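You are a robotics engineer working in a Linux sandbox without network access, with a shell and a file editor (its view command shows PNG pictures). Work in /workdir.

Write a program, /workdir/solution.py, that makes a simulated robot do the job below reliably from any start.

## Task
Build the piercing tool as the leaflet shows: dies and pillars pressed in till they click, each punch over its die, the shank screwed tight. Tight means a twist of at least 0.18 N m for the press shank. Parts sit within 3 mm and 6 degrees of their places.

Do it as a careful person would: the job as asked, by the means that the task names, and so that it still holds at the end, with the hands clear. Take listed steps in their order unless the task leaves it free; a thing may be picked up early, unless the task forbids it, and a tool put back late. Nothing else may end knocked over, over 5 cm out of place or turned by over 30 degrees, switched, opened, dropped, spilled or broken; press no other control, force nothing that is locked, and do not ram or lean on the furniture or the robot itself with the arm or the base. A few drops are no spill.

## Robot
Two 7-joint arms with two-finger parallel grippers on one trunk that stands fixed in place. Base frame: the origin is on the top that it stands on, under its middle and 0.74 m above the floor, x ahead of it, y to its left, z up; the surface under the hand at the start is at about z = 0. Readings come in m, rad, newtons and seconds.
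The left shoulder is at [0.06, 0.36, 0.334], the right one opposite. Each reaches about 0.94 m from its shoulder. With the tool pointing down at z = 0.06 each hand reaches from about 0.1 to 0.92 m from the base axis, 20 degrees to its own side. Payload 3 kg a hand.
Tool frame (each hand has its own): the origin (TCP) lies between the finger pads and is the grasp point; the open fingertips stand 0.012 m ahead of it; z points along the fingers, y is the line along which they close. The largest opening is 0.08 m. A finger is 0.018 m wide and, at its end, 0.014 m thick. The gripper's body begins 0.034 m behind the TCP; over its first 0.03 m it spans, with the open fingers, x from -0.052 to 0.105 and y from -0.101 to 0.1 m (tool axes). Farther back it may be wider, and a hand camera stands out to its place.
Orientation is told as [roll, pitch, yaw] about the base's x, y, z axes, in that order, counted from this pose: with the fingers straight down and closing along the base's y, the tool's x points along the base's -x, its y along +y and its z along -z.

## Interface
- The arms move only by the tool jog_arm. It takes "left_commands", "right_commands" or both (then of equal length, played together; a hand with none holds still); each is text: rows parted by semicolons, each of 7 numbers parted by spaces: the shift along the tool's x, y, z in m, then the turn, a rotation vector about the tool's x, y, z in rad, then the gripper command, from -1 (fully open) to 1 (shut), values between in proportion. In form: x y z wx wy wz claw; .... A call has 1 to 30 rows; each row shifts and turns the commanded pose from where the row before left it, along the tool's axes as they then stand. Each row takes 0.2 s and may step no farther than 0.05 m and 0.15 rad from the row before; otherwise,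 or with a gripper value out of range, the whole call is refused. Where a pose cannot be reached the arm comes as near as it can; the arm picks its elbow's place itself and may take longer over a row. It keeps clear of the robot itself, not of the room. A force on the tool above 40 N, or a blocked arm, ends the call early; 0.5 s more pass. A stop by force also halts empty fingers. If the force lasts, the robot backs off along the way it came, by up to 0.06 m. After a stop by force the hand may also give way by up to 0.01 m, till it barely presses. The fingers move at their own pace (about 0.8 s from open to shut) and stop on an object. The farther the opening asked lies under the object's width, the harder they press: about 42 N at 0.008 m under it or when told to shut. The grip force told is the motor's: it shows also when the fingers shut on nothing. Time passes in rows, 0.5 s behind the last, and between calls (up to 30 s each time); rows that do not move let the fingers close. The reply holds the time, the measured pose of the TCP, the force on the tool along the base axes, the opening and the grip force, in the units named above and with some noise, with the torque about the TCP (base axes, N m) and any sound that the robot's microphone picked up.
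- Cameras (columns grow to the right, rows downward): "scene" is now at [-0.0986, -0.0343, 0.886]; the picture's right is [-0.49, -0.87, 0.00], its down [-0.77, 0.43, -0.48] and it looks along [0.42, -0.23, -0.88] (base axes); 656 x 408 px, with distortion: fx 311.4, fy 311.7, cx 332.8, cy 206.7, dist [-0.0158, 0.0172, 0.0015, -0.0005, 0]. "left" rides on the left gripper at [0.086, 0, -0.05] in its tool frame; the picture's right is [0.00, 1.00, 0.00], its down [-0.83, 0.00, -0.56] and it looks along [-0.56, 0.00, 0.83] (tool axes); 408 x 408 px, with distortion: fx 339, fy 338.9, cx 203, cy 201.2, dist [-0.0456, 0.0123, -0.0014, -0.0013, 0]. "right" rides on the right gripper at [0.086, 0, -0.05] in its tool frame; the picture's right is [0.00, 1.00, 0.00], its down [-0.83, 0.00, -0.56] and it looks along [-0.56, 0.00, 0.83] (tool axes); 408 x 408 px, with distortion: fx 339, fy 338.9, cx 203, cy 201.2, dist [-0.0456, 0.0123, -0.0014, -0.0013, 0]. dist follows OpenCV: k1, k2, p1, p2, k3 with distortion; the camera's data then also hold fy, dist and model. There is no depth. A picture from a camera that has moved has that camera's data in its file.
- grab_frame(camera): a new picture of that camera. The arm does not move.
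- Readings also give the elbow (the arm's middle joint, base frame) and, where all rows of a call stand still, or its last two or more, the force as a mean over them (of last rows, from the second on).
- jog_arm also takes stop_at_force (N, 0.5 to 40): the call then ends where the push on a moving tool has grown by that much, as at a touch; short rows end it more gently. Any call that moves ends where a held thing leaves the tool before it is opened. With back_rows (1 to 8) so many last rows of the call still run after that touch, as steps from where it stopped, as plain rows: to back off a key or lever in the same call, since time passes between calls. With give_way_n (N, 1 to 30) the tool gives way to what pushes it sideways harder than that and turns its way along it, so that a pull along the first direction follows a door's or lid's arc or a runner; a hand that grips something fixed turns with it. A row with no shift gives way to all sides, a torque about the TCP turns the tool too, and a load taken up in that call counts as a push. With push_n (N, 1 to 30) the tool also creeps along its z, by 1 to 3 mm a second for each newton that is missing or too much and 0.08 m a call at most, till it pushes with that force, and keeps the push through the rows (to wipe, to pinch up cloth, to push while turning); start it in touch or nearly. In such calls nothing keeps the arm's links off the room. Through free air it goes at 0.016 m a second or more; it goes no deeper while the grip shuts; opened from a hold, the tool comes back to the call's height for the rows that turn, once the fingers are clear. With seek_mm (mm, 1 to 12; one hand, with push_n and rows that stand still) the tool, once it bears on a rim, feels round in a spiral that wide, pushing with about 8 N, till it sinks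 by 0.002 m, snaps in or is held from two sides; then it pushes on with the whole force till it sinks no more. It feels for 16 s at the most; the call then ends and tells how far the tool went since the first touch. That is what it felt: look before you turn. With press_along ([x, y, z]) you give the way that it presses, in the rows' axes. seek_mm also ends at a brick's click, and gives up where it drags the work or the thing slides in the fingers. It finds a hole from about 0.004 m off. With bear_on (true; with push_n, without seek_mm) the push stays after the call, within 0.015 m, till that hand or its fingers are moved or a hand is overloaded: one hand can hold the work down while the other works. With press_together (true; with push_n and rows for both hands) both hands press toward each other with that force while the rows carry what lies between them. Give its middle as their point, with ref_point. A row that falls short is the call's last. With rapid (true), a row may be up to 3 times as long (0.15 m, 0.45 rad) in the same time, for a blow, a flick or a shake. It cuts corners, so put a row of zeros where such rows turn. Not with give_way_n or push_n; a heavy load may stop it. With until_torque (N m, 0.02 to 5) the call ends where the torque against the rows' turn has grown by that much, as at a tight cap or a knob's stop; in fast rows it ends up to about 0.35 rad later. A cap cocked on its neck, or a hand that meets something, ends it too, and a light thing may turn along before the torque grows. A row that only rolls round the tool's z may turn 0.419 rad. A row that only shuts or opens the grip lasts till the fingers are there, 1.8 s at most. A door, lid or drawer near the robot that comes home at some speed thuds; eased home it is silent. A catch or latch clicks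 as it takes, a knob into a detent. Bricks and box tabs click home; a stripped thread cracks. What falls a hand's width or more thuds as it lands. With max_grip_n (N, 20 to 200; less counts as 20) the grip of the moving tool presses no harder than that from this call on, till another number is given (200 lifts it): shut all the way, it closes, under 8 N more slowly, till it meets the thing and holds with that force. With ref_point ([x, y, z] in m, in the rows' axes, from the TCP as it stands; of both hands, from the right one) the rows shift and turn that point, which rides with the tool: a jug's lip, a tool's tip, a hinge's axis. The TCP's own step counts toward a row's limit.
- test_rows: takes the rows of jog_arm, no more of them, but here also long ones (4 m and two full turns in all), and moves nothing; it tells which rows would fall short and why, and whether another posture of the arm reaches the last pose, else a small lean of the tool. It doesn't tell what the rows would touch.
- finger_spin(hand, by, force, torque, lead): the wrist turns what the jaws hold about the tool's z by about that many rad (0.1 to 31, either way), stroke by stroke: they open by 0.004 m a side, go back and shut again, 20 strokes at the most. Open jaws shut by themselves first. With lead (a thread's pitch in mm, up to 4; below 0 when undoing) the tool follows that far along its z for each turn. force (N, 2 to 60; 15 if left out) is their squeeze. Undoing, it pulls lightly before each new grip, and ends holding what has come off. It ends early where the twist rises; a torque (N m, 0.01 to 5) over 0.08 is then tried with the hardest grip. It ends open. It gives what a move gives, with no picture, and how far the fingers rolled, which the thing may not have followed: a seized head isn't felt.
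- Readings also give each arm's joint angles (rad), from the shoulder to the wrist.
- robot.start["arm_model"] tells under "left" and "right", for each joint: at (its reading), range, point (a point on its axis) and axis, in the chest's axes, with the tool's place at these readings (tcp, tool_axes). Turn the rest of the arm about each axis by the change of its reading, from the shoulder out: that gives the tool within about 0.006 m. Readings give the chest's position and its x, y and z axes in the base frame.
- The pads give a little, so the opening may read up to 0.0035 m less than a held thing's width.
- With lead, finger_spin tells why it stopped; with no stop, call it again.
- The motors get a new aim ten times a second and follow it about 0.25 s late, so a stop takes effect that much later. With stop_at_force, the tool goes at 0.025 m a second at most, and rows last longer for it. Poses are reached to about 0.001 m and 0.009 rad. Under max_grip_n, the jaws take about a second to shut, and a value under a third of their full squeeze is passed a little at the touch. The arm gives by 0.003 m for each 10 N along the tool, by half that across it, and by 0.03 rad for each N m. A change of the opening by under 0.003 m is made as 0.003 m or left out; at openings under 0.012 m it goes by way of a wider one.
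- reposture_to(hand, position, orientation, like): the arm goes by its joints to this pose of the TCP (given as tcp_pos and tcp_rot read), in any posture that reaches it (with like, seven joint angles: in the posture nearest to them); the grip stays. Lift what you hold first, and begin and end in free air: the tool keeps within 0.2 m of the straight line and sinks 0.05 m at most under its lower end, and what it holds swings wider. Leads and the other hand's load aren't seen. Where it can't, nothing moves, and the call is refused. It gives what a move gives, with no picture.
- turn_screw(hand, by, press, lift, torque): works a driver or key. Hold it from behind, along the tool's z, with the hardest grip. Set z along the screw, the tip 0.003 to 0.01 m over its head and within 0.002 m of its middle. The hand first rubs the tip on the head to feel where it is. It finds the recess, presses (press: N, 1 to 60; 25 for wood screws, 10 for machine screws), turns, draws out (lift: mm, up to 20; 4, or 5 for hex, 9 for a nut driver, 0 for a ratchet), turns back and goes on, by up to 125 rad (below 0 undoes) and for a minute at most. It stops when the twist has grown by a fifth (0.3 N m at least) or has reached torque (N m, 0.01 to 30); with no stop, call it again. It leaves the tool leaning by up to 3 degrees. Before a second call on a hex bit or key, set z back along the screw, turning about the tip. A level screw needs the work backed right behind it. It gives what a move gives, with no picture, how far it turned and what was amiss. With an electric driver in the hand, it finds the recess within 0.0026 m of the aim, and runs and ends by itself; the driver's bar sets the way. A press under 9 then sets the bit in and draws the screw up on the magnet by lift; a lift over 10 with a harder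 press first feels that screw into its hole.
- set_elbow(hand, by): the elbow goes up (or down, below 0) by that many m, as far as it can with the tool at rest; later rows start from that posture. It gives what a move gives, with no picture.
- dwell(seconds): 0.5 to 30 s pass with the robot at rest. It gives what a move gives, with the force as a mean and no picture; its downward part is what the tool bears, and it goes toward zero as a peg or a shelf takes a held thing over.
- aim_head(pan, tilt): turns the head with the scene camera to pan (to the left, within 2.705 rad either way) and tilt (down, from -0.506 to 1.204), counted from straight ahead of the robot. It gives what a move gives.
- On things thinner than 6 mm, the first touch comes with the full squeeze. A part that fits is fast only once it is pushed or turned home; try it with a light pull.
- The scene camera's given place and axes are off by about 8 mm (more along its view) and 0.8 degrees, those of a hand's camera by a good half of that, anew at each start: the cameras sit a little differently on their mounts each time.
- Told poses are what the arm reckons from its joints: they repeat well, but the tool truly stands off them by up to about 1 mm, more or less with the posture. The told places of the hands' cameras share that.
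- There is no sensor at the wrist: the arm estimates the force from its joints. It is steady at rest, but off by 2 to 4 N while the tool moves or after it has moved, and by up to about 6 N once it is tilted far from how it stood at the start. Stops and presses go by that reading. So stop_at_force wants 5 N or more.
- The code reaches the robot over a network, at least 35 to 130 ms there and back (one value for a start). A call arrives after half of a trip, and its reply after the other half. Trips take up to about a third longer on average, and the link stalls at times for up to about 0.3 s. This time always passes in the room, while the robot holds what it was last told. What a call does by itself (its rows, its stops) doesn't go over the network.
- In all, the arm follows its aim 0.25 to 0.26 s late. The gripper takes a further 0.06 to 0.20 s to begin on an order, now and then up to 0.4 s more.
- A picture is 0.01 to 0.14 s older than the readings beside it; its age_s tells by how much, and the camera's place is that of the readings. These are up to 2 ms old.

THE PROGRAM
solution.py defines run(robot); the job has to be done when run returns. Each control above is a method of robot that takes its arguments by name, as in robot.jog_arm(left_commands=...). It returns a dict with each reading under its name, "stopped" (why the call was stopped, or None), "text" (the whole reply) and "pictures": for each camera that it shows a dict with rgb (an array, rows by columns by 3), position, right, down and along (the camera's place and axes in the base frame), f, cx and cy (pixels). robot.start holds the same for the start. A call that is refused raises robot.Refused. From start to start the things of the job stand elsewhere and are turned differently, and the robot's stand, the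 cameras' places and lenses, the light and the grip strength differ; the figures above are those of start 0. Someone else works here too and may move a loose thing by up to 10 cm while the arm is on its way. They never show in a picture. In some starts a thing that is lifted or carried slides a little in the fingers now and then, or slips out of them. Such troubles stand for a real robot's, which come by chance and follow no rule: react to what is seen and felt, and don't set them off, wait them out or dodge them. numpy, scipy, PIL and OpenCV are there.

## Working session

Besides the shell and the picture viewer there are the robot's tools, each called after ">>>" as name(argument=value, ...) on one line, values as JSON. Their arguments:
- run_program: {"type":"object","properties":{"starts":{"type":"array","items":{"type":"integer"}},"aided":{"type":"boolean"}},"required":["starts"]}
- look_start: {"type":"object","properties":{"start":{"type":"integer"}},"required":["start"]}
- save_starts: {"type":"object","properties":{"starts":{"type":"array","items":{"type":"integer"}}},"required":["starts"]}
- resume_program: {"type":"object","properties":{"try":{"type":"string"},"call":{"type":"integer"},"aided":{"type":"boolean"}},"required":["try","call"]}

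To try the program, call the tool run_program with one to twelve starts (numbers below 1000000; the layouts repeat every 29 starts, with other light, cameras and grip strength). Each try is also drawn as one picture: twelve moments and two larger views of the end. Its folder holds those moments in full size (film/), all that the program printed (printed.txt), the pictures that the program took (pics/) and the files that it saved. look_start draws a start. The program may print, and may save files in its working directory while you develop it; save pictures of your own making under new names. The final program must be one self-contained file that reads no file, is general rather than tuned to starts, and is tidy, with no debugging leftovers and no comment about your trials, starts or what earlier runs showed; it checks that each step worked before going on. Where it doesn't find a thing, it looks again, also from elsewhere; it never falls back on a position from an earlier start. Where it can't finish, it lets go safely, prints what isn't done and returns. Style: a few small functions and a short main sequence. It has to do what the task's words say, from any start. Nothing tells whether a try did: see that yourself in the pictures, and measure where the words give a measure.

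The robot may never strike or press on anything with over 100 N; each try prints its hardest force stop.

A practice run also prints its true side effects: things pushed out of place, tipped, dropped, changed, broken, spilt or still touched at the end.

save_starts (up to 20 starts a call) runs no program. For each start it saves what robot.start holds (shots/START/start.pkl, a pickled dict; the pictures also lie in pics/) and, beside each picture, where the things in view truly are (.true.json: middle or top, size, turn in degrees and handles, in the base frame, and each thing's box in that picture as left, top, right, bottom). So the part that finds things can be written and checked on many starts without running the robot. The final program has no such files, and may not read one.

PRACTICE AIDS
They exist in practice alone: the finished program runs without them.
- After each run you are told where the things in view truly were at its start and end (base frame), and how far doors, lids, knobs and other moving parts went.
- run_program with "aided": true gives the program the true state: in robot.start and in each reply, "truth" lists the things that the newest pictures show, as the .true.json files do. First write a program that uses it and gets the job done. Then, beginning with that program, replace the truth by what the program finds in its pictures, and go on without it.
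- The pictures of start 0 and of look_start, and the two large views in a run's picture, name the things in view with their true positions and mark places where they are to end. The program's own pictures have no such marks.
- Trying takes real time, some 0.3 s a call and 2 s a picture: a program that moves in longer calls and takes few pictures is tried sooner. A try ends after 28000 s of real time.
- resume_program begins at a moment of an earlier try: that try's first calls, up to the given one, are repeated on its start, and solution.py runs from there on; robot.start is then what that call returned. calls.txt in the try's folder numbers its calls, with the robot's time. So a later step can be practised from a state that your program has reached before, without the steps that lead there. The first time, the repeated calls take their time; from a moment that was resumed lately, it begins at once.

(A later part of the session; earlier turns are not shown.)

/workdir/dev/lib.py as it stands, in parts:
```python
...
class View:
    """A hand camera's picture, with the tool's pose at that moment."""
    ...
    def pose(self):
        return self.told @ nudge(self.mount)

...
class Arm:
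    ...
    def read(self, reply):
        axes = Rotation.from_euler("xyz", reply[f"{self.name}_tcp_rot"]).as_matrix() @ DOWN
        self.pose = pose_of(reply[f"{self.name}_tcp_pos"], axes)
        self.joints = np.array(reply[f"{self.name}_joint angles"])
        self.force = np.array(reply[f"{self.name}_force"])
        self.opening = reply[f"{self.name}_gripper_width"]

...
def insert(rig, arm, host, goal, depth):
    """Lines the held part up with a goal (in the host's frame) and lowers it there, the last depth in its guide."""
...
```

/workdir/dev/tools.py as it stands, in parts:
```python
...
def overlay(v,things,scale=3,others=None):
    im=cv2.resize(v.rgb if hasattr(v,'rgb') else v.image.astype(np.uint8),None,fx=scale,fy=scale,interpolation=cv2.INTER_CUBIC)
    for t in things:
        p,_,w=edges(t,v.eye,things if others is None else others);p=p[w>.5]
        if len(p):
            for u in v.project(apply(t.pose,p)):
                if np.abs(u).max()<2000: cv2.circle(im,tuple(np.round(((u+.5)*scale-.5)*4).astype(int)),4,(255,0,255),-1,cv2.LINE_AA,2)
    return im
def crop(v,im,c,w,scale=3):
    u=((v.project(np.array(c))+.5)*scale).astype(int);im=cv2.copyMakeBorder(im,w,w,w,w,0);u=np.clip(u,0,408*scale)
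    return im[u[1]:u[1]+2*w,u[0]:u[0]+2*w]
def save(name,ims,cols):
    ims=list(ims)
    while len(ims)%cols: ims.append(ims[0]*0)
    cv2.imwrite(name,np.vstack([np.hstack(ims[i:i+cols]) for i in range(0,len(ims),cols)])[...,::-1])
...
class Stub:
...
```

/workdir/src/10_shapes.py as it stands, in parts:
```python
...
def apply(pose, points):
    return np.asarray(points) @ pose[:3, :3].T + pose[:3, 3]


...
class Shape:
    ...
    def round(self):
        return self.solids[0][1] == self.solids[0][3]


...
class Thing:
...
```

```bash
cd /workdir && cat src/50_planning.py src/60_looking.py src/70_handling.py src/80_job.py
```

```text
# ---------------------------------------------------------------- choosing grips

GRIPS = {  # the width between the pads, and the TCP's height over the foot (mm)
    "large die": (24, 19), "small die": (18, 19), "pillar": (16, 84), "collar": (26, 14.5), "spring": (26, 23),
    "stripper": (40, 14), "punch plate": (50, 15), "large punch": (20, 63), "small punch": (16, 63), "shank": (25, 27)}
TURNS = np.arange(24) * np.pi / 12


@dataclass
class Reach:
    """A way to come straight down to a tool pose from a posture above it."""
    cost: float = np.inf
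    tool: np.ndarray = None
    posture: np.ndarray = None


def above(tool, hang):
    """The pose over a tool pose at which something that hangs so far under the TCP can travel."""
    return raised(tool, max(0.04, TRAVEL_FLOOR + 0.025 + hang - tool[2, 3]))


def best_reach(rig, arm, options, things, opening, hang=0.015):
    """The cheapest of the options (cost, tool pose), given the room for the hand and for the camera's sight."""
    costs, tools = (np.array(column) for column in zip(*options))
    places, axes = tools[:, None, :3, 3] + np.outer([0, 0.015, 0.03], UP), tools[:, None, :3, :3]
    hand = np.vstack([LINK_BALLS[6], finger_balls(opening)])
    sight = np.c_[np.linspace(arm.camera[:3, 3], [0.025, 0, 0.6 * hang], 8), np.zeros(8)]
    costs = costs + 3 * lack(gap_to_things(placed(hand, places, axes), things).min(1), 0.001, 0.012)
    costs += gap_to_things(placed(sight, places, axes), things)[:, 2] < 0.008
    best = Reach()
    for i in np.argsort(costs):
        if costs[i] < best.cost - 0.1:
            cost, posture = rig.stance(arm, [above(tools[i], hang), tools[i]])
            best = min(best, Reach(costs[i] + cost, tools[i], posture), key=lambda reach: reach.cost)
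    return best


def turned(pose, kind):
    """A pose, and for a round thing all those that look the same."""
    return [pose @ pose_of(axes=rot_z(turn)) for turn in (TURNS if SHAPES[kind].round else [0])]


def grips(kind):
    """Costs and poses of the tool in the thing's frame: straight ones, then slanted ones."""
    height = GRIPS[kind][1] * MM
    for slant in (0, 0.25, -0.25, 0.5, -0.5):
        for turn in [0] if SHAPES[kind].round else [0, np.pi]:
            yield 5 * abs(slant), pose_of(UP * (height + 0.006 * abs(slant)), rot_z(turn) @ rot_y(slant) @ DOWN)


def plan_carry(rig, part, goals):
    """The cost, the arm, and its reaches for taking a part to the best of the goals (cost, pose)."""
    width, hang = np.array(GRIPS[part.kind]) * MM
    things = [thing for thing in rig.things if thing is not part]
    best = np.inf, None, None, None
    for (cost, grip), arm in product(grips(part.kind), rig.arms):
        if cost < best[0]:
            takes = [(cost, pose @ grip) for pose in turned(part.pose, part.kind)]
            take = best_reach(rig, arm, takes, things, width + 0.014, hang)
            if take.cost < best[0]:
                puts = [(extra, pose @ grip) for extra, goal in goals for pose in turned(goal, part.kind)]
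                put = best_reach(rig, arm, puts, things, width + 0.008, hang)
                best = min(best, (take.cost + put.cost, arm, take, put), key=lambda plan: plan[0])
    return best


# ---------------------------------------------------------------- looking about

KIT = {"shoe": 1, "holder": 1, "large die": 1, "small die": 1, "pillar": 2, "collar": 2, "stripper": 1, "spring": 2,
       "punch plate": 1, "large punch": 1, "small punch": 1, "shank": 1}
LOOKOUTS = [(0.33, 0.5), (0.62, 0.45), (0.55, 0.15), (0.33, 0.22), (0.12, 0.14), (0.3, -0.05)]  # the left arm's


def look_down(rig, arm, places, height=0.48):
    """Views straight down on those of the places that the arm can get over."""
    views = []
    for x, y in places:
        poses = [pose_of((x, y, height), rot_z(turn) @ DOWN) @ inv(arm.camera) for turn in TURNS[::2]]
        cost, posture = min((rig.stance(arm, [pose]) for pose in poses), key=lambda stance: stance[0])
        if cost < np.inf:
            with suppress(Trouble):
                rig.go(arm, posture)
                views.append(rig.look(arm))
    return views


def look_everywhere(rig, offset=(0, 0)):
    return [view for arm in rig.arms
            for view in look_down(rig, arm, (LOOKOUTS + np.array(offset)) * [1, np.sign(arm.shoulder[1])])]


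def missing(rig):
    known = [thing.kind for thing in rig.things] + [arm.load.kind for arm in rig.arms if arm.load]
    return [kind for kind, count in KIT.items() if known.count(kind) < count]


def take_stock(rig, views):
    """Adds those of the missing things that the views show."""
    for thing in find(views, [kind for kind in missing(rig) if kind != "pillar"], rig.around()):
        if thing.kind in missing(rig):
            rig.things.append(thing)
    for holder in (thing for thing in rig.things if thing.kind == "holder"):
        for x, _ in holder.shape.holes[:2]:
            pillar = Thing("pillar", holder.pose @ pose_of((x * MM, 0, 0.005)))
            vacant = all(norm(thing.place - pillar.place) > 0.01 for thing in rig.things)
            if vacant and "pillar" in missing(rig) and support(views, pillar, rig.around()) > 0.2:
                rig.things.append(pillar)


def survey(rig):
    """Raises both hands, then finds the leaflet, the cameras' errors and the kit."""
    for arm in rig.arms:
        rig.lift(arm, 0.4)
    for arm in sorted(rig.arms, key=lambda arm: -abs(arm.pose[1, 3])):
        rig.park(arm, np.array([0.4, 0, 0]))
    views = look_everywhere(rig)
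    rig.frame += find_leaflet(views)
    calibrate(views, find(views, ["shoe", "punch plate", "holder"], rig.frame), rig.frame)
    take_stock(rig, views)
    if missing(rig):
        take_stock(rig, views + look_everywhere(rig, (0.06, 0.07)))
    rig.floor = TRAVEL_FLOOR


def search(rig, kind, near, arm):
    """Looks for a lost thing, first round a place and then everywhere."""
    rounds = [partial(look_down, rig, each, near[:2] + np.array(offsets), 0.4)
              for offsets in ([(0, 0)], [(0.1, 0), (-0.05, 0.1), (-0.05, -0.1)]) for each in (arm, rig.other(arm))]
    views = []
    for look in rounds + [partial(look_everywhere, rig)]:
        if kind in missing(rig):
            views += look()
            take_stock(rig, views)


def tune_camera(rig, arm):
    """Finds a camera's place on its hand closely, by turning the hand over a plate."""
    def spin(plate):
        cost, postures, other = -0.3 * (plate.kind == "shoe"), [], rig.other(arm)
        for height, rolls in ((0.24, (1.3, -0.8, -2.9)), (0.15, (-2.9, -0.8, 1.3))):
            stances = [rig.stance(arm, [pose_of(plate.place * [1, 1, 0] + UP * height, rot_z(turn) @ DOWN)])
                       for turn in TURNS[::6]]
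            extra, posture = min(stances, key=lambda stance: stance[0])
            if extra == np.inf:
                return np.inf, plate, []
            cost, postures = cost + extra, postures + [np.r_[posture[:6], roll] for roll in rolls]
        room = arm.room(np.array(postures), rig.frame, np.vstack(other.balls(other.parked(plate.place))))
        return cost + lack(room.min(), 0.02, 0.06), plate, postures

    cost, plate, postures = min((spin(thing) for thing in rig.things if thing not in rig.built[1:]
                                 and not thing.shape.round), key=lambda choice: choice[0])
    views = []
    for posture in postures if cost < np.inf else []:
        with suppress(Trouble):
            rig.go(arm, posture)
            views.append(rig.look(arm))
    if len(views) > 2:
        calibrate(views, [plate], rig.around())


# ---------------------------------------------------------------- handling parts

SEEN = 0.3  # the support at which a thing counts as being there


def recheck(rig, arm, thing, play=0.005):
    """Brings a loose thing's place up to date; if it has gone, it is searched for."""
    body = Body([thing], [play, play, 0, 0, 0, 0 if thing.shape.round else 8 * play])
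    if spot(rig.look(arm), body, rig.around()) < (0.6 * SEEN if thing.kind == "pillar" else SEEN):
        rig.things.remove(thing)
        rig.lift(arm, 0.16)
        search(rig, thing.kind, thing.place, arm)
        raise Trouble(f"the {thing.kind} is not where it was")


def take(rig, arm, part, reach):
    """Grips a part and lifts it."""
    (width, hang), grip = np.array(GRIPS[part.kind]) * MM, inv(part.pose) @ reach.tool
    rig.grip(arm, width + 0.014)
    rig.go(arm, reach.posture)
    hover = arm.aim[2, 3]
    recheck(rig, arm, part)
    rig.slide(arm, raised(part.pose @ grip, part.shape.height - hang + 0.024), 0.012)
    recheck(rig, arm, part, 0.002)
    if rig.slide(arm, part.pose @ grip, 0.005, stop_at_force=10):
        rig.grip(arm, 0)
    if abs(arm.opening - width) > 0.004:
        rig.grip(arm, width + 0.014)
        rig.lift(arm, hover)
        raise Trouble(f"the fingers missed the {part.kind}")
    rig.things.remove(part)
    arm.load = Thing(part.kind, inv(arm.pose) @ part.pose)
    arm.load.pose[1, 3] = 0
    rig.slide(arm, raised(arm.aim, 0.024), 0.005)
    rig.lift(arm, hover)
    check_hold(rig, arm)


def check_hold(rig, arm):
    if arm.opening < 0.004:
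        kind, arm.load = arm.load.kind, None
        rig.grip(arm, 0.08)
        search(rig, kind, arm.pose[:3, 3], arm)
        raise Trouble(f"the {kind} slipped out")


def see_load(rig, arm, view, play):
    """Finds how the part now sits in the fingers, where it may have slid, and turned about the pads."""
    for scale in (play, 4 * play):
        part = Thing(arm.load.kind, view.tool @ arm.load.pose)
        body = Body([part], np.array([scale, 0.0003, scale, 0.004, 40 * scale, 0.01 * (not part.shape.round)]), view.tool)
        if spot(view, body) > SEEN:
            arm.load.pose = inv(view.tool) @ part.pose
            return part
    raise Trouble(f"the {arm.load.kind} can't be made out in the fingers")


def see_host(rig, view, host, hiding, play):
    """The pose, as this view tells it, of the shoe or the plate that takes a part."""
    body = Body(rig.built if host.kind == "shoe" else [host], [play, play, 0.001, 0, 0, 6 * play])
    if spot(view, body, rig.around() + hiding) < SEEN:
        body.move(np.zeros(6))
        raise Trouble(f"the {host.kind} is not where it was")
    pose = host.pose
    body.move(body.shift * [1, 1, 0, 0, 0, 1])
    return pose


def insert(rig, arm, host, goal, depth):
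    """Lines the held part up with a goal (in the host's frame) and lowers it there, the last depth in its guide."""
    def line_up(play, aside=0):
        check_hold(rig, arm)
        view = rig.look(arm)
        part = see_load(rig, arm, view, play)
        target = see_host(rig, view, host, [part], 2 * play) @ goal @ pose_of((aside, 0, 0))
        rig.slide(arm, raised(target, depth + 0.003) @ inv(arm.load.pose), 0.005, stop_at_force=10)
        return target @ inv(arm.load.pose), norm((target[:3, 3] - part.place)[:2])

    line_up(0.003)
    for aside in np.array([0, 0, 0.6, -0.6, 1.2, -1.2]) * MM:
        tool, off = line_up(0.0007, aside)
        if off > 0.0012:
            tool, off = line_up(0.0007, aside)
        rig.slide(arm, raised(tool, max(depth - 0.007, 0)), 0.0006, stop_at_force=7)
        if arm.pose[2, 3] < tool[2, 3] + depth - 0.004:
            rig.slide(arm, tool, 0.0025, stop_at_force=8)
            return
        rig.slide(arm, raised(tool, depth + 0.003), 0.003)
    raise Trouble(f"the {arm.load.kind} won't go in")


def let_go(rig, arm):
    """Opens the fingers a little and raises the hand; returns the part."""
    part = Thing(arm.load.kind, arm.pose @ arm.load.pose)
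    rig.grip(arm, GRIPS[part.kind][0] * MM + 0.008)
    arm.load = None
    rig.things.append(part)
    rig.slide(arm, raised(arm.aim, 0.02), 0.005)
    rig.lift(arm, max(0.145, arm.aim[2, 3] + 0.02))
    return part


def plan_touch(rig, part, point):
    """The arm and the reach for setting the shut fingertips on a point of a part's top."""
    options = [(8 * abs(slant), pose_of(point, rot_z(turn) @ rot_y(slant) @ DOWN)
                @ pose_of((0.006 * np.sign(slant), 0, -0.013)))
               for turn in TURNS for slant in (0, 0.25, -0.25, 0.5, -0.5)]
    things = [thing for thing in rig.things if thing is not part]
    arm, reach = min(((arm, best_reach(rig, arm, options, things, 0)) for arm in rig.arms), key=lambda each: each[1].cost)
    if reach.posture is None:
        raise Trouble(f"no hand reaches the top of the {part.kind}")
    return arm, reach


def press_home(rig, part):
    """Presses on a part with the shut fingertips, slowly harder, till it clicks."""
    arm, reach = plan_touch(rig, part, apply(part.pose, UP * part.shape.height))
    rig.grip(arm, 0)
    rig.go(arm, reach.posture)
    hover = arm.aim[2, 3]
    rig.slide(arm, raised(reach.tool, 0.012), 0.012)
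    rig.slide(arm, raised(reach.tool, -0.004), 0.001, stop_at_force=6)
    touch, clicked = arm.aim, False
    for depth in np.arange(2, 17, 1.5) * MM:
        rig.jog(arm, [np.r_[-UP @ touch[:3, :3] * 0.0005, 0, 0, 0]] * 3)
        if (clicked := "snap" in str(rig.reply.get("heard"))) or rig.reply["stopped"]:
            break
    arm.aim = arm.pose
    rig.lift(arm, hover)
    if not clicked:
        raise Trouble(f"the {part.kind} did not click")


def screw_tight(rig, arm):
    for _ in range(4):
        rig.call("finger_spin", hand=arm.name, by=20, force=25, torque=0.25, lead=1.25)
        print(rig.reply["text"][-700:])
    arm.aim, arm.claw = arm.pose, 0


# ---------------------------------------------------------------- the job

@dataclass
class Step:
    """A part, its place along the shoe, and its foot's height as it meets its guide, is let go, and is home (mm)."""
    kind: str
    x: float
    mouth: float
    release: float
    seat: float
    fixing: str = ""


STEPS = [Step("large die", -16, 20, 14, 9, "press"), Step("small die", 16, 20, 14, 9, "press"),
         Step("pillar", -52, 20, 7, 4, "press"), Step("pillar", 52, 20, 7, 4, "press"),
         Step("collar", -52, 98, 53, 20), Step("collar", 52, 98, 53, 20),
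         Step("stripper", 0, 98, 40, 32),
         Step("spring", -52, 98, 44, 42), Step("spring", 52, 98, 44, 42),
         Step("punch plate", 0, 98, 71, 70),
         Step("large punch", -16, 86, 37, 34), Step("small punch", 16, 86, 37, 34),
         Step("shank", 0, 106, 104, 96, "screw")]


def fit(rig, step, tuned):
    """Fetches the step's part and builds it in."""
    host = [thing for thing in rig.built if thing.kind in ("shoe", "punch plate")][-1]
    def at(height):
        return host.pose @ pose_of((step.x * MM, 0, height * MM - host.place[2]))

    goals = [(0.04 * extra, at(step.release + extra)) for extra in range(0, 1 if step.fixing else 21, 5)]
    parts = [thing for thing in rig.things if thing.kind == step.kind and thing not in rig.built]
    if not parts:
        raise Trouble(f"no {step.kind} is to be seen")
    cost, arm, fetch, put, part = min(((*plan_carry(rig, part, goals), part) for part in parts), key=lambda plan: plan[0])
    if arm is None:
        raise Trouble(f"no hand can bring the {step.kind} to its place")
    if arm not in tuned:
        tune_camera(rig, arm)
        tuned.append(arm)
    goal = put.tool @ inv(fetch.tool) @ part.pose
    within = inv(host.pose) @ goal
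    take(rig, arm, part, fetch)
    rig.go(arm, put.posture)
    if step.fixing == "screw":
        with suppress(Trouble):
            insert(rig, arm, host, within, 0.002)
        screw_tight(rig, arm)
    else:
        insert(rig, arm, host, within, step.mouth * MM - goal[2, 3])
    part = let_go(rig, arm)
    part.pose = at(step.seat)
    if step.fixing == "press":
        press_home(rig, part)
    else:
        body = Body([part], [0.0005, 0.0005, 0.005, 0, 0, 0])
        print("seated", spot(rig.look(arm), body, rig.around()), body.shift)
        part.pose = at(step.seat)
    rig.built.append(part)


def run(robot):
    rig, tuned = Rig(robot), []
    survey(rig)
    rig.built = [thing for thing in rig.things if thing.kind == "shoe"]
    for step in STEPS:
        for attempt in range(3):
            try:
                fit(rig, step, tuned)
                break
            except Trouble as trouble:
                print(trouble)
                if any(arm.load for arm in rig.arms) or attempt == 2:
                    return
```

```bash
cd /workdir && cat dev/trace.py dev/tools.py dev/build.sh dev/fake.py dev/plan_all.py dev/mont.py
```

```text
# ---- development trace (not part of the final program)
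import pickle as _pickle, time as _time, re as _re, traceback as _tb
np.set_printoptions(suppress=True,linewidth=200)
_LOG=[];_RIG=[]
def _wrap(owner,name,after=None,before=None):
    f=owner[name] if isinstance(owner,dict) else getattr(owner,name)
    def g(*a,**k):
        if before: before(*a,**k)
        r=f(*a,**k)
        if after: after(r,*a,**k)
        return r
    if isinstance(owner,dict): owner[name]=g
    else: setattr(owner,name,g)
_N=[0]
def _call(r,rig,control,**k):
    _N[0]+=1;rep=rig.reply
    if control=='dwell' and not rep.get('heard'): return
    arm=rig.arms[k.get('hand','left' if 'left_commands' in k else 'right')=='right']
    extra={q:v for q,v in rep.items() if not any(q.startswith(p) for p in('left','right','chest','head','text','time','truth','pictures','stops so')) and v is not None}
    if 'stopped' in extra: extra['stopped']=_re.sub(r'; the commanded pose.*','',extra['stopped']).replace('the force on the tool changed by as much as was asked','force')
    foot=' foot %s'%((arm.pose@arm.load.pose)[:3,3]*1e3).round(1) if arm.load else ''
    print('    #%d %s %s t%.0f'%(_N[0],control[:3],arm.name[0],rep['time']),(arm.pose[:3,3]*1e3).round(1),'F',arm.force,'w%.1f'%(arm.opening*1e3)+foot,'sl%.2f'%arm.slack(arm.joints),extra or '')
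_wrap(Rig,'call',_call)
def _look(rig,arm):
    rig.call('dwell',seconds=.5);r=rig.robot.grab_frame(camera=arm.name);_N[0]+=1;v=View(r['pictures'][arm.name],arm);v.n=len(_LOG);p=dict(r['pictures'][arm.name])
    p['rgb']=cv2.imencode('.png',np.asarray(p['rgb'],np.uint8))[1]
    _LOG.append(dict(call=_N[0],h=arm.name,pic=p,tool=arm.pose.copy(),camera=arm.camera,opening=arm.opening,mount=arm.mount.copy(),truth=r.get('truth'),things=[(t.kind,t.pose.copy()) for t in rig.things],frame=[(t.kind,t.pose.copy()) for t in rig.frame],built=[rig.things.index(t) for t in rig.built if t in rig.things],load=arm.load and (arm.load.kind,arm.load.pose.copy()),spots=[]))
    return v
Rig.look=_look
def _spot(r,view,body,others=()):
    if _Q[0]: return
    print('   spot v%d'%view.n,body.things[0].kind,'%.2f'%r,(body.shift*1e3).round(1));_LOG[view.n]['spots']+=[(t.kind,t.pose.copy()) for t in body.things]
_Q=[0];_G=globals()
_wrap(_G,'spot',_spot)
def _cal(r,views,things,others):
    _Q[0]=0;print('  cal',[t.kind for t in things],{id(v.mount):(v.mount*1e3).round(1) for v in views}.values(),np.round([support([v],things[0]) for v in views],2))
_wrap(_G,'calibrate',_cal,lambda *a:_Q.__setitem__(0,1))
_wrap(_G,'find',lambda r,*a:print('  find',[(t.kind,round(float(getattr(t,'score',0)),2),(t.place*1e3).round().tolist(),round(float(np.degrees(np.arccos(np.clip(t.pose[2,2],-1,1)))))) for t in r]))
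_wrap(_G,'take_stock',lambda r,rig,v:print('  missing',missing(rig)))
_wrap(_G,'fit',None,lambda rig,step,*a:print('==',step.kind,step.x,'call',_N[0],'cpu%.0f'%_time.process_time()))
_wrap(_G,'take',None,lambda rig,arm,part,reach:print('  take',arm.name,part.kind,(part.place*1e3).round(1),'slant %.2f'%np.arccos(min(1,-reach.tool[2,2])),'cost %.1f'%reach.cost))
_init=Trouble.__init__
Trouble.__init__=lambda s,*a:(print('!!',*a),_init(s,*a))[1]
_run=run
def run(robot):
    try: _run(robot)
    except Exception: print(_tb.format_exc());raise
    finally: _pickle.dump(_LOG,open('log.pkl','wb'));print('end cpu%.0f'%_time.process_time())
import sys,pickle,json,glob,time; sys.path[:0]=['/workdir/dev','/workdir/tmp']
from lib import *
import lib
N={'die shoe':'shoe','black stripper plate':'stripper','blue die spring':'spring','orange punch plate':'punch plate','stripper collar':'collar','pillar and punch holder':'holder','guide pillar':'pillar','large die button':'large die','small die button':'small die','large piercing punch':'large punch','small piercing punch':'small punch','press shank':'shank'}
def overlay(v,things,scale=3,others=None):
    im=cv2.resize(v.rgb if hasattr(v,'rgb') else v.image.astype(np.uint8),None,fx=scale,fy=scale,interpolation=cv2.INTER_CUBIC)
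    for t in things:
        p,_,w=edges(t,v.eye,things if others is None else others);p=p[w>.5]
        if len(p):
            for u in v.project(apply(t.pose,p)):
                if np.abs(u).max()<2000: cv2.circle(im,tuple(np.round(((u+.5)*scale-.5)*4).astype(int)),4,(255,0,255),-1,cv2.LINE_AA,2)
    return im
def crop(v,im,c,w,scale=3):
    u=((v.project(np.array(c))+.5)*scale).astype(int);im=cv2.copyMakeBorder(im,w,w,w,w,0);u=np.clip(u,0,408*scale)
    return im[u[1]:u[1]+2*w,u[0]:u[0]+2*w]
def save(name,ims,cols):
    ims=list(ims)
    while len(ims)%cols: ims.append(ims[0]*0)
    cv2.imwrite(name,np.vstack([np.hstack(ims[i:i+cols]) for i in range(0,len(ims),cols)])[...,::-1])
def true_things(truth):
    out=[]
    for t in truth:
        P=pose_of(t['centre'][:2]+[t['foot_top_z'][0]],rot_z(np.radians(t['yaw'])))
        if t['name'] in N and t['tilt']<5: out.append(Thing(N[t['name']],P))
    return out

class Stub:
    def __init__(s,**k): s.__dict__.update(k)
OFFSET=np.array([0,-.0423,-.0908])
def mkview(pic,tool,opening,mount):
    v=View(pic,Stub(mount=mount,pose=tool,opening=opening,camera=inv(pose_of(-OFFSET))));v.rgb=pic['rgb'];return v
def survey(s):
    d=pickle.load(open(f'/workdir/runs/007_start{s}/survey.pkl','rb'));M={'left':np.zeros(6),'right':np.zeros(6)};V=[]
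    for w in d['views']:
        h,r=w['h'],w['read']
        V.append(mkview(w['pic'],pose_of(r[h+'_tcp_pos'],Rotation.from_euler('xyz',r[h+'_tcp_rot']).as_matrix()@DOWN),r[h+'_gripper_width'],M[h]))
    return V,M,d['truth']
FRAME=[Thing("mast foot", np.eye(4)), Thing("mast", pose_of((-0.007, 0, 0.11), rot_y(-0.2)))]+[Thing('arm base',pose_of((.06,y,0))) for y in(.36,-.36)]
KINDS=[k for k in list(SHAPES)[:12] if k!='pillar']
#!/bin/sh
cd /workdir; cat src/*.py > dev/lib.py; cat dev/lib.py "$@" > solution.py; python3 -c "import ast;ast.parse(open('solution.py').read())"
from tools import *
class Fake:
    class Refused(Exception): pass
    def __init__(s,n):
        s.start=pickle.load(open(f'/workdir/shots/{n}/start.pkl','rb'));s.st=dict(s.start);s.n=0
    def reposture_to(s,hand,position,orientation,like):
        s.st.update({hand+'_tcp_pos':position,hand+'_tcp_rot':orientation,hand+'_joint angles':like});s.n+=1;return s.st
    def dwell(s,seconds): return s.st
    def grab_frame(s,camera): return s.start
from fake import *
from plot import truth
import os
os.chdir('/workdir')
ST=(('large die',-16,14,9,0),('small die',16,14,9,0),('pillar',-52,6,4,0),('pillar',52,6,4,0),('collar',-52,53,20,20),('collar',52,53,20,20),('stripper',0,40,32,30),('spring',-52,44,42,20),('spring',52,44,42,20),('punch plate',0,71,70,10),('large punch',-16,37,34,20),('small punch',16,37,34,20),('shank',0,96,96,0))
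def world(s):
    rig=Rig(Fake(s));tr=truth(s);rig.things=true_things(tr);rig.floor=TRAVEL_FLOOR
    t=[t for t in tr if 'piercing tool' in t['name']][0];P=pose_of(t['centre'][:2]+[0],rot_z(np.radians(t['yaw'])))@pose_of((0,-.022,0))
    rig.frame+=[Thing('leaflet',P@nudge([0,0,.133,1.06,0,0])),Thing('far side',P@pose_of((0,.69,0)))]
    for a in rig.arms: a.joints=a.parked(np.array([.4,0,0]))
    return rig
if __name__=='__main__':
  for s in map(int,sys.argv[1:]):
    rig=world(s);t0=time.time();shoe=[t for t in rig.things if t.kind=='shoe']
    if not shoe: print(s,'no shoe');continue
    shoe=shoe[0];done=[];out=[]
    for kind,x,rel,seat,spare in ST:
        part=[t for t in rig.things if t.kind==kind and t not in done]
        if not part: out.append('-');p=Thing(kind,shoe.pose@pose_of((x*MM,0,seat*MM)));rig.things.append(p);done.append(p);continue
        part=part[0]
        goals=[(e*.04,shoe.pose@pose_of((x*MM,0,(rel+e)*MM))) for e in np.arange(0,spare+1,5)]
        c,arm,a,b=plan_carry(rig,part,goals)
        out.append('XXX' if arm is None else '%s%.0f%s'%(arm.name[0],c,{0:'',1:'/',2:'//'}[round(np.arccos(min(1,-a.tool[2,2]))/.25)]))
        part.pose=shoe.pose@pose_of((x*MM,0,seat*MM));done.append(part)
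    v=[best_reach(rig,a,[(0,shoe.pose@pose_of(UP*.123,rot_z(t)@DOWN)) for t in TURNS],[],.03).cost for a in rig.arms]
    print('%2d'%s,*['%-6s'%o for o in out],'vert',np.round(v,1),'%.0fs'%(time.time()-t0),flush=True)
import sys,cv2,numpy as np,os
out,cols,scale=sys.argv[1],int(sys.argv[2]),float(sys.argv[3])
ims=[]
for f in sys.argv[4:]:
    im=cv2.resize(cv2.imread(f),None,fx=scale,fy=scale,interpolation=cv2.INTER_CUBIC if scale>=1 else cv2.INTER_AREA)
    ims.append(cv2.putText(im,os.path.basename(f)[:-4],(3,14),0,.45,(0,255,255),1))
H=max(i.shape[0] for i in ims);W=max(i.shape[1] for i in ims)
ims=[cv2.copyMakeBorder(i,0,H-i.shape[0],0,W-i.shape[1],0) for i in ims]
while len(ims)%cols: ims.append(ims[0]*0)
cv2.imwrite(out,np.vstack([np.hstack(ims[i:i+cols]) for i in range(0,len(ims),cols)]))
```

```bash
cd /workdir && python3 - <<'E'
s=open('dev/trace.py').read()
s=s.replace("_LOG=[];_RIG=[]\n","""_LOG=[];_RIG=[]
_OUT=open('trace.txt','w');_print=print
def print(*a,**k):
    _print(*a,file=_OUT,flush=True)
""")
s=s.replace("'stops so')","'stops so','stopped in')")
s=s.replace("except Exception: print(_tb.format_exc());raise","except Exception: print(_tb.format_exc());raise")
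s=s.replace("print('end cpu%.0f'%_time.process_time())","print('end cpu%.0f'%_time.process_time());_OUT.close()")
open('dev/trace.py','w').write(s)
E
ls runs; grep -v "#.* rep " runs/010_start1/printed.txt | cut -c1-190 | sed -n 1,200p
```

```text
004_start0
006_start0
007_start0
007_start13
007_start16
007_start2
007_start47
007_start7
008_start9
009_start9
010_start1
010_start17
010_start8
    #1 jog l t2 [313.3 437.7 400.2] F [ 2.   0.2 -0.6] w80.0 sl0.36 
    #2 jog r t4 [483.8  32.4 400. ] F [ 0.2 -0.6 -0.7] w80.0 sl1.21 
  find [('holder', 0.45, [513.0, 332.0, 0.0], 0), ('punch plate', 0.39, [226.0, 33.0, 0.0], 0), ('shoe', 0.32, [420.0, 171.0, 0.0], 0)]
  cal ['holder', 'punch plate', 'shoe'] dict_values([array([ 4. ,  0.9, -2.5, -6.2,  7.1, -5.1]), array([-2.4, -0.8,  1.3,  4. ,  3.6, -8.6])]) [0.74 0.66 0.76 0.8  0.   0.   0.   0.   0.   
  find [('spring', 0.86, [323.0, 341.0, 0.0], 0), ('spring', 0.86, [394.0, 461.0, 0.0], 0), ('shoe', 0.8, [425.0, 178.0, 0.0], 0), ('punch plate', 0.78, [232.0, 38.0, 0.0], 0), ('large die',
  missing []
== large die -16 call 56 cpu37
  cal ['shoe'] dict_values([array([-0.9, -1. ,  0.1,  2.6, -2.5, -2.5])]) [0.69 0.77 0.55 0.68 0.8  0.6 ]
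  take right large die [359.2 373.8   0. ] slant 0.00 cost 0.8
    #76 jog r t151 [425.5 177.9 150. ] F [-0.3  0.9  0.9] w38.0 sl0.77 
   spot v18 large die 0.83 [ 0.8  0.1 -0.   0.   0.   0. ]
    #81 jog r t158 [359.7 374.6  43.5] F [0.8 2.8 0.4] w38.0 sl0.24 
   spot v19 large die 0.72 [-0.   0.3  0.   0.   0.   0. ]
    #84 jog r t162 [359.7 374.1  20. ] F [-0.6  2.   1.6] w38.0 sl0.18 
    #85 jog r t163 [359.8 374.2  19.9] F [-0.8  1.7  3.5] w22.6 sl0.18 
    #86 jog r t165 [360.4 374.5  43.7] F [ 1.2  1.  -0.2] w22.6 foot [360.5 374.6  23.8] sl0.24 
    #87 jog r t167 [359.8 374.2 143.9] F [ 0.1  0.2 -0.2] w22.6 foot [359.9 374.3 124. ] sl0.31 
   spot v20 large die 0.89 [-0.4 -0.2  0.2 -0.2 31.5  0. ]
   spot v20 shoe 0.70 [ 0.2 -0.1  0.6  0.  -0.   1.1]
    #92 jog r t177 [414.7 190.3  43.7] F [-0.1  0.9  1.2] w22.6 foot [415.2 190.5  23.6] sl1.00 
   spot v21 large die 0.64 [-0.  -0.   0.  -0.4  1.   0. ]
   spot v21 shoe 0.65 [-0.1 -0.2  0.8  0.   0.   1.8]
    #95 jog r t179 [414.9 190.2  43.4] F [0.1 0.5 1.2] w22.6 foot [415.5 190.3  23.3] sl1.00 
    #96 jog r t183 [414.9 190.   34.4] F [-0.3 -0.1  1.2] w22.6 foot [415.5 190.1  14.3] sl0.98 
    #97 jog r t184 [414.9 190.   34.4] F [-0.3 -0.2  0.9] w22.6 foot [415.5 190.1  14.3] sl0.98 
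    #98 jog r t185 [415.  190.   34.4] F [-0.4 -0.3  1.3] w32.7 foot [415.6 190.1  14.3] sl0.98 
    #99 jog r t186 [414.6 190.1  54.7] F [-0.6  0.6  1.2] w32.7 sl1.02 
    #100 jog r t189 [414.4 189.5 145.4] F [-0.4  0.8  0.3] w32.7 sl1.20 
    #101 jog r t190 [414.5 189.5 145.3] F [-0.3  0.9  0.3] w0.0 sl1.20 
    #104 jog r t194 [414.7 189.9  52.2] F [-0.4  0.8  2. ] w0.0 sl1.01 
    #105 jog r t198 [415.  190.2  41.2] F [-0.8  0.8  1.2] w0.0 sl0.98 {'stopped': 'stopped in row 13 (right hand): force', 'stopped in row 13 (right hand)': "the force on the tool changed b
    #106 jog r t199 [415.1 190.2  41.1] F [-0.7  0.6  3.5] w0.0 sl0.98 
    #107 jog r t200 [415.2 190.2  41. ] F [-2.2 -1.8  7.9] w0.0 sl0.98 
    #108 jog r t201 [415.3 190.2  41. ] F [-2.8 -2.7 10. ] w0.0 sl0.98 
    #109 jog r t202 [415.3 190.2  40.9] F [-4.2 -4.8 14.7] w0.0 sl0.98 
    #110 jog r t204 [415.3 190.3  40.9] F [-5.  -5.7 16.7] w0.0 sl0.98 
    #111 jog r t205 [415.6 190.3  40. ] F [-5.9 -7.5 19.2] w0.0 sl0.98 {'heard': 'snap'}
    #112 jog r t207 [415.1 189.5 131.7] F [-0.8  0.1 -0.7] w0.0 sl1.09 
== small die 16 call 112 cpu43
  take right small die [411.5 356.9   0. ] slant 0.25 cost 1.3
    #113 jog r t210 [415.1 189.6 131.5] F [-0.9 -0.1 -0.5] w31.9 sl1.09 
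   spot v22 small die 0.89 [0.1 0.2 0.  0.  0.  0. ]
    #118 jog r t216 [412.  357.2  44.9] F [-1.3  1.5  1.3] w31.9 sl0.63 
   spot v23 small die 0.70 [-0.1  0.1  0.   0.   0.   0. ]
    #121 jog r t219 [411.9 357.1  20.8] F [-0.2  0.5  3.5] w31.9 sl0.59 
    #122 jog r t220 [411.9 357.   20.8] F [0.  0.5 3.8] w16.9 sl0.59 
    #123 jog r t222 [411.7 357.4  44.4] F [-1.   1.8  0.5] w16.9 foot [411.6 357.3  23.6] sl0.63 
    #124 jog r t224 [411.1 356.8 143.7] F [-0.5  1.1  1.7] w16.9 foot [411.  356.7 122.9] sl0.70 
   spot v24 small die 0.89 [-0.8 -0.1 -0.   0.5 33.3  0. ]
   spot v24 shoe 0.75 [-0.8  0.6  0.8  0.   0.   1.2]
    #129 jog r t234 [435.1 167.5  43.9] F [-1.   1.1  0.9] w16.9 foot [435.5 167.   23.3] sl0.33 
   spot v25 small die 0.67 [-0.2 -0.   0.1  0.4 -2.5  0. ]
   spot v25 shoe 0.60 [-0.3 -0.2  0.4  0.   0.   2.3]
    #132 jog r t236 [435.  167.4  44. ] F [-0.8  1.   0.9] w16.9 foot [435.5 166.8  23.4] sl0.33 
    #133 jog r t240 [434.4 168.   41. ] F [0.3 1.2 1.1] w16.9 foot [434.9 167.4  20.4] sl0.33 {'stopped': 'stopped in row 13 (right hand): force', 'stopped in row 13 (right hand)': "the forc
    #134 jog r t241 [434.3 166.9  43.6] F [0.  1.8 0.8] w16.9 foot [434.9 166.3  23. ] sl0.34 
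   spot v26 small die 0.64 [-0.2 -0.   0.1  0.4  0.5 -0. ]
   spot v26 shoe 0.56 [ 0.1  0.2  0.4 -0.   0.   1.7]
    #137 jog r t243 [434.4 166.8  43.5] F [0.1 1.8 0.7] w16.9 foot [435.1 166.1  22.9] sl0.34 
    #138 jog r t246 [435.2 166.1  39.1] F [0.9 1.9 2.1] w16.9 foot [435.9 165.4  18.5] sl0.34 {'stopped': 'stopped in row 14 (right hand): force', 'stopped in row 14 (right hand)': "the forc
    #139 jog r t247 [433.1 167.   43.9] F [1.  1.5 0.1] w16.9 foot [433.8 166.5  23.3] sl0.33 
   spot v27 small die 0.66 [-0.1 -0.   0.   0.6  0.8  0. ]
   spot v27 shoe 0.58 [-0.1 -0.3  0.5  0.  -0.   0.2]
    #142 jog r t250 [433.3 166.9  43.9] F [0.8 1.5 0.2] w16.9 foot [434.1 166.3  23.3] sl0.33 
    #143 jog r t253 [434.9 165.6  39.2] F [0.6 0.9 1.8] w16.9 foot [435.7 165.   18.6] sl0.34 {'stopped': 'stopped in row 15 (right hand): force', 'stopped in row 15 (right hand)': "the forc
    #144 jog r t254 [432.8 167.   43.6] F [ 0.2  1.3 -1.3] w16.9 foot [433.5 166.1  23. ] sl0.33 
   spot v28 small die 0.69 [-0.   0.  -0.   0.5  0.8  0. ]
   spot v28 shoe 0.56 [0.2 0.1 0.4 0.  0.  0.8]
    #147 jog r t257 [433.2 167.9  43.5] F [0.1 0.1 0.3] w16.9 foot [434.  167.1  22.9] sl0.33 
   spot v29 small die 0.68 [-0.1  0.   0.   0.3  1.2  0. ]
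   spot v29 shoe 0.57 [-0.  -0.2  0.1  0.   0.  -1.1]
    #150 jog r t259 [433.2 167.6  43.4] F [-0.6  0.2  0.5] w16.9 foot [434.  166.8  22.8] sl0.33 
    #151 jog r t262 [434.1 166.7  40.7] F [0.6 0.2 0.1] w16.9 foot [434.9 165.8  20.1] sl0.33 {'stopped': 'stopped in row 11 (right hand): force', 'stopped in row 11 (right hand)': "the forc
    #152 jog r t263 [433.1 167.7  44.2] F [1.2 1.1 0.7] w16.9 foot [434.1 166.9  23.6] sl0.33 
   spot v30 small die 0.69 [-0.1  0.  -0.   0.4  4.2  0. ]
   spot v30 shoe 0.54 [-0.3  0.2  0.5  0.   0.   0.8]
    #155 jog r t266 [433.9 166.2  44. ] F [0.9 1.8 0. ] w16.9 foot [434.8 165.4  23.4] sl0.33 
   spot v31 small die 0.70 [ 0.   0.  -0.   0.3  1.2  0. ]
   spot v31 shoe 0.58 [ 0.2  0.1  0.5  0.   0.  -0.8]
    #158 jog r t268 [434.  166.2  44. ] F [0.7 1.8 0.2] w16.9 foot [434.9 165.5  23.4] sl0.33 
    #159 jog r t271 [434.5 165.9  39.6] F [0.1 1.  0.7] w16.9 foot [435.4 165.2  19. ] sl0.33 {'stopped': 'stopped in row 13 (right hand): force', 'stopped in row 13 (right hand)': "the forc
    #160 jog r t272 [433.3 165.4  43.9] F [-0.6  0.6  1.4] w16.9 foot [434.2 164.7  23.3] sl0.33 
   spot v32 small die 0.71 [ 0.1 -0.  -0.1  0.3  0.8  0. ]
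   spot v32 shoe 0.61 [0.4 0.  0.5 0.  0.  2.8]
    #163 jog r t275 [433.9 168.   43.9] F [1.  0.4 0.9] w16.9 foot [434.8 167.2  23.4] sl0.32 
   spot v33 small die 0.71 [-0.   0.   0.   0.2  1.   0. ]
   spot v33 shoe 0.58 [-0.2 -0.1  0.4  0.   0.  -0.2]
    #166 jog r t277 [433.8 168.   43.9] F [0.7 0.5 0.9] w16.9 foot [434.7 167.2  23.3] sl0.32 
    #167 jog r t280 [433.8 168.2  41.1] F [0.4 1.7 0.8] w16.9 foot [434.7 167.4  20.5] sl0.32 {'stopped': 'stopped in row 11 (right hand): force', 'stopped in row 11 (right hand)': "the forc
    #168 jog r t281 [433.7 167.8  43.8] F [-0.4  1.1  0.1] w16.9 foot [434.5 167.2  23.2] sl0.33 
!! the small die won't go in
the small die won't go in
end cpu50
```

```bash
cd /workdir && cat >> dev/tools.py <<'E'
def loadlog(d):
    L=pickle.load(open(f'/workdir/runs/{d}/log.pkl','rb'))
    for e in L:
        p=dict(e['pic']);p['rgb']=cv2.imdecode(p['rgb'],1)
        v=View(p,Stub(mount=e['mount'].copy(),pose=e['tool'],opening=e['opening'],camera=e['camera']));v.rgb=p['rgb'];e['v']=v
        e['T']=[Thing(*t) for t in e['things']];e['S']=[Thing(*t) for t in e['spots']];e['F']=[Thing(*t) for t in e['frame']]
    return L
def show(d,ids,out,cols=3,w=200,scale=3,centre=None):
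    L=loadlog(d);ims=[]
    for i in ids:
        e=L[i];v=e['v'];im=overlay(v,e['S'] or e['T'],scale)
        im=crop(v,im,apply(e['tool'],[0,0,.015]) if centre is None else centre,w,scale) if w else im
        ims.append(cv2.putText(np.ascontiguousarray(im),str(i),(3,16),0,.6,(255,255,0),2))
    save(out,ims,cols)
np.set_printoptions(suppress=True,linewidth=200,precision=4)
E
cat > tmp/a1.py <<'E'
import sys;sys.path.insert(0,'/workdir/dev')
from tools import *
L=loadlog('010_start1')
for i in range(20,34):
    e=L[i]
    tr={t['name']:t for t in e['truth']}
    print(i,[(k,(np.array(t['centre'])*1e3).round(1).tolist(),t['yaw'],t['tilt']) for k,t in tr.items() if k in('die shoe','small die button')],[(t.kind,(t.place*1e3).round(1).tolist(),round(np.degrees(np.arctan2(t.pose[1,0],t.pose[0,0])),2)) for t in e['S'] if t.kind!='large die' or i<22])
show('010_start1',[24,25,26,27,29,33],'tmp/o.png',3,250)
E
python3 tmp/a1.py
```

```text
20 [('die shoe', [425.0, 178.0, 10.0], -51.0, 0), ('small die button', [411.0, 357.0, 10.0], 166.0, 0)] [('large die', [415.5, 190.1, 123.7], np.float64(-6.02)), ('shoe', [425.3, 177.5, 0.6], np.float64(-51.32))]
21 [('die shoe', [425.0, 178.0, 10.0], -51.0, 0), ('small die button', [411.0, 357.0, 10.0], 166.0, 0)] [('large die', [415.5, 190.3, 23.3], np.float64(-6.01)), ('shoe', [425.1, 177.4, 0.8], np.float64(-51.22))]
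22 [('die shoe', [425.0, 178.0, 10.0], -51.0, 0), ('small die button', [411.0, 357.0, 10.0], 166.0, 0)] [('small die', [411.6, 357.0, 0.0], np.float64(0.0))]
23 [('die shoe', [425.0, 178.0, 10.0], -51.0, 0), ('small die button', [411.0, 357.0, 10.0], 166.0, 0)] [('small die', [411.5, 357.2, 0.0], np.float64(0.0))]
24 [('die shoe', [425.0, 178.0, 10.0], -51.0, 0), ('small die button', [435.0, 165.0, 133.0], 85.0, 1)] [('small die', [435.0, 164.9, 123.4], np.float64(-81.1)), ('shoe', [425.0, 178.4, 0.8], np.float64(-51.15))]
25 [('die shoe', [425.0, 178.0, 10.0], -51.0, 0), ('small die button', [435.0, 168.0, 33.0], 85.0, 2)] [('small die', [435.5, 166.8, 23.4], np.float64(-81.18)), ('shoe', [424.7, 178.6, 0.4], np.float64(-51.02))]
26 [('die shoe', [425.0, 178.0, 10.0], -51.0, 0), ('small die button', [434.0, 167.0, 32.0], 86.0, 2)] [('small die', [435.1, 166.1, 22.9], np.float64(-80.64)), ('shoe', [425.0, 178.6, 0.4], np.float64(-50.93))]
27 [('die shoe', [425.0, 178.0, 10.0], -51.0, 0), ('small die button', [433.0, 167.0, 33.0], 86.0, 1)] [('small die', [434.1, 166.3, 23.3], np.float64(-80.91)), ('shoe', [424.7, 178.5, 0.5], np.float64(-50.91))]
28 [('die shoe', [425.0, 178.0, 10.0], -51.0, 0), ('small die button', [433.0, 167.0, 33.0], 86.0, 2)] [('small die', [433.9, 166.0, 23.1], np.float64(-80.96)), ('shoe', [424.9, 178.4, 0.4], np.float64(-50.86))]
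29 [('die shoe', [425.0, 178.0, 10.0], -51.0, 0), ('small die button', [433.0, 168.0, 33.0], 86.0, 2)] [('small die', [434.0, 166.8, 22.8], np.float64(-80.96)), ('shoe', [424.7, 178.3, 0.1], np.float64(-50.93))]
30 [('die shoe', [425.0, 178.0, 10.0], -51.0, 0), ('small die button', [433.0, 168.0, 33.0], 86.0, 2)] [('small die', [434.0, 166.9, 23.2], np.float64(-80.97)), ('shoe', [424.7, 178.6, 0.5], np.float64(-50.88))]
31 [('die shoe', [425.0, 178.0, 10.0], -51.0, 0), ('small die button', [434.0, 167.0, 33.0], 86.0, 2)] [('small die', [434.9, 165.5, 23.4], np.float64(-80.98)), ('shoe', [424.9, 178.5, 0.5], np.float64(-50.93))]
32 [('die shoe', [425.0, 178.0, 10.0], -51.0, 0), ('small die button', [433.0, 166.0, 33.0], 86.0, 2)] [('small die', [434.3, 164.7, 23.3], np.float64(-80.98)), ('shoe', [425.1, 178.2, 0.5], np.float64(-50.76))]
33 [('die shoe', [425.0, 178.0, 10.0], -51.0, 0), ('small die button', [434.0, 168.0, 33.0], 86.0, 2)] [('small die', [434.6, 167.2, 23.3], np.float64(-81.02)), ('shoe', [424.9, 178.3, 0.4], np.float64(-50.77))]
```

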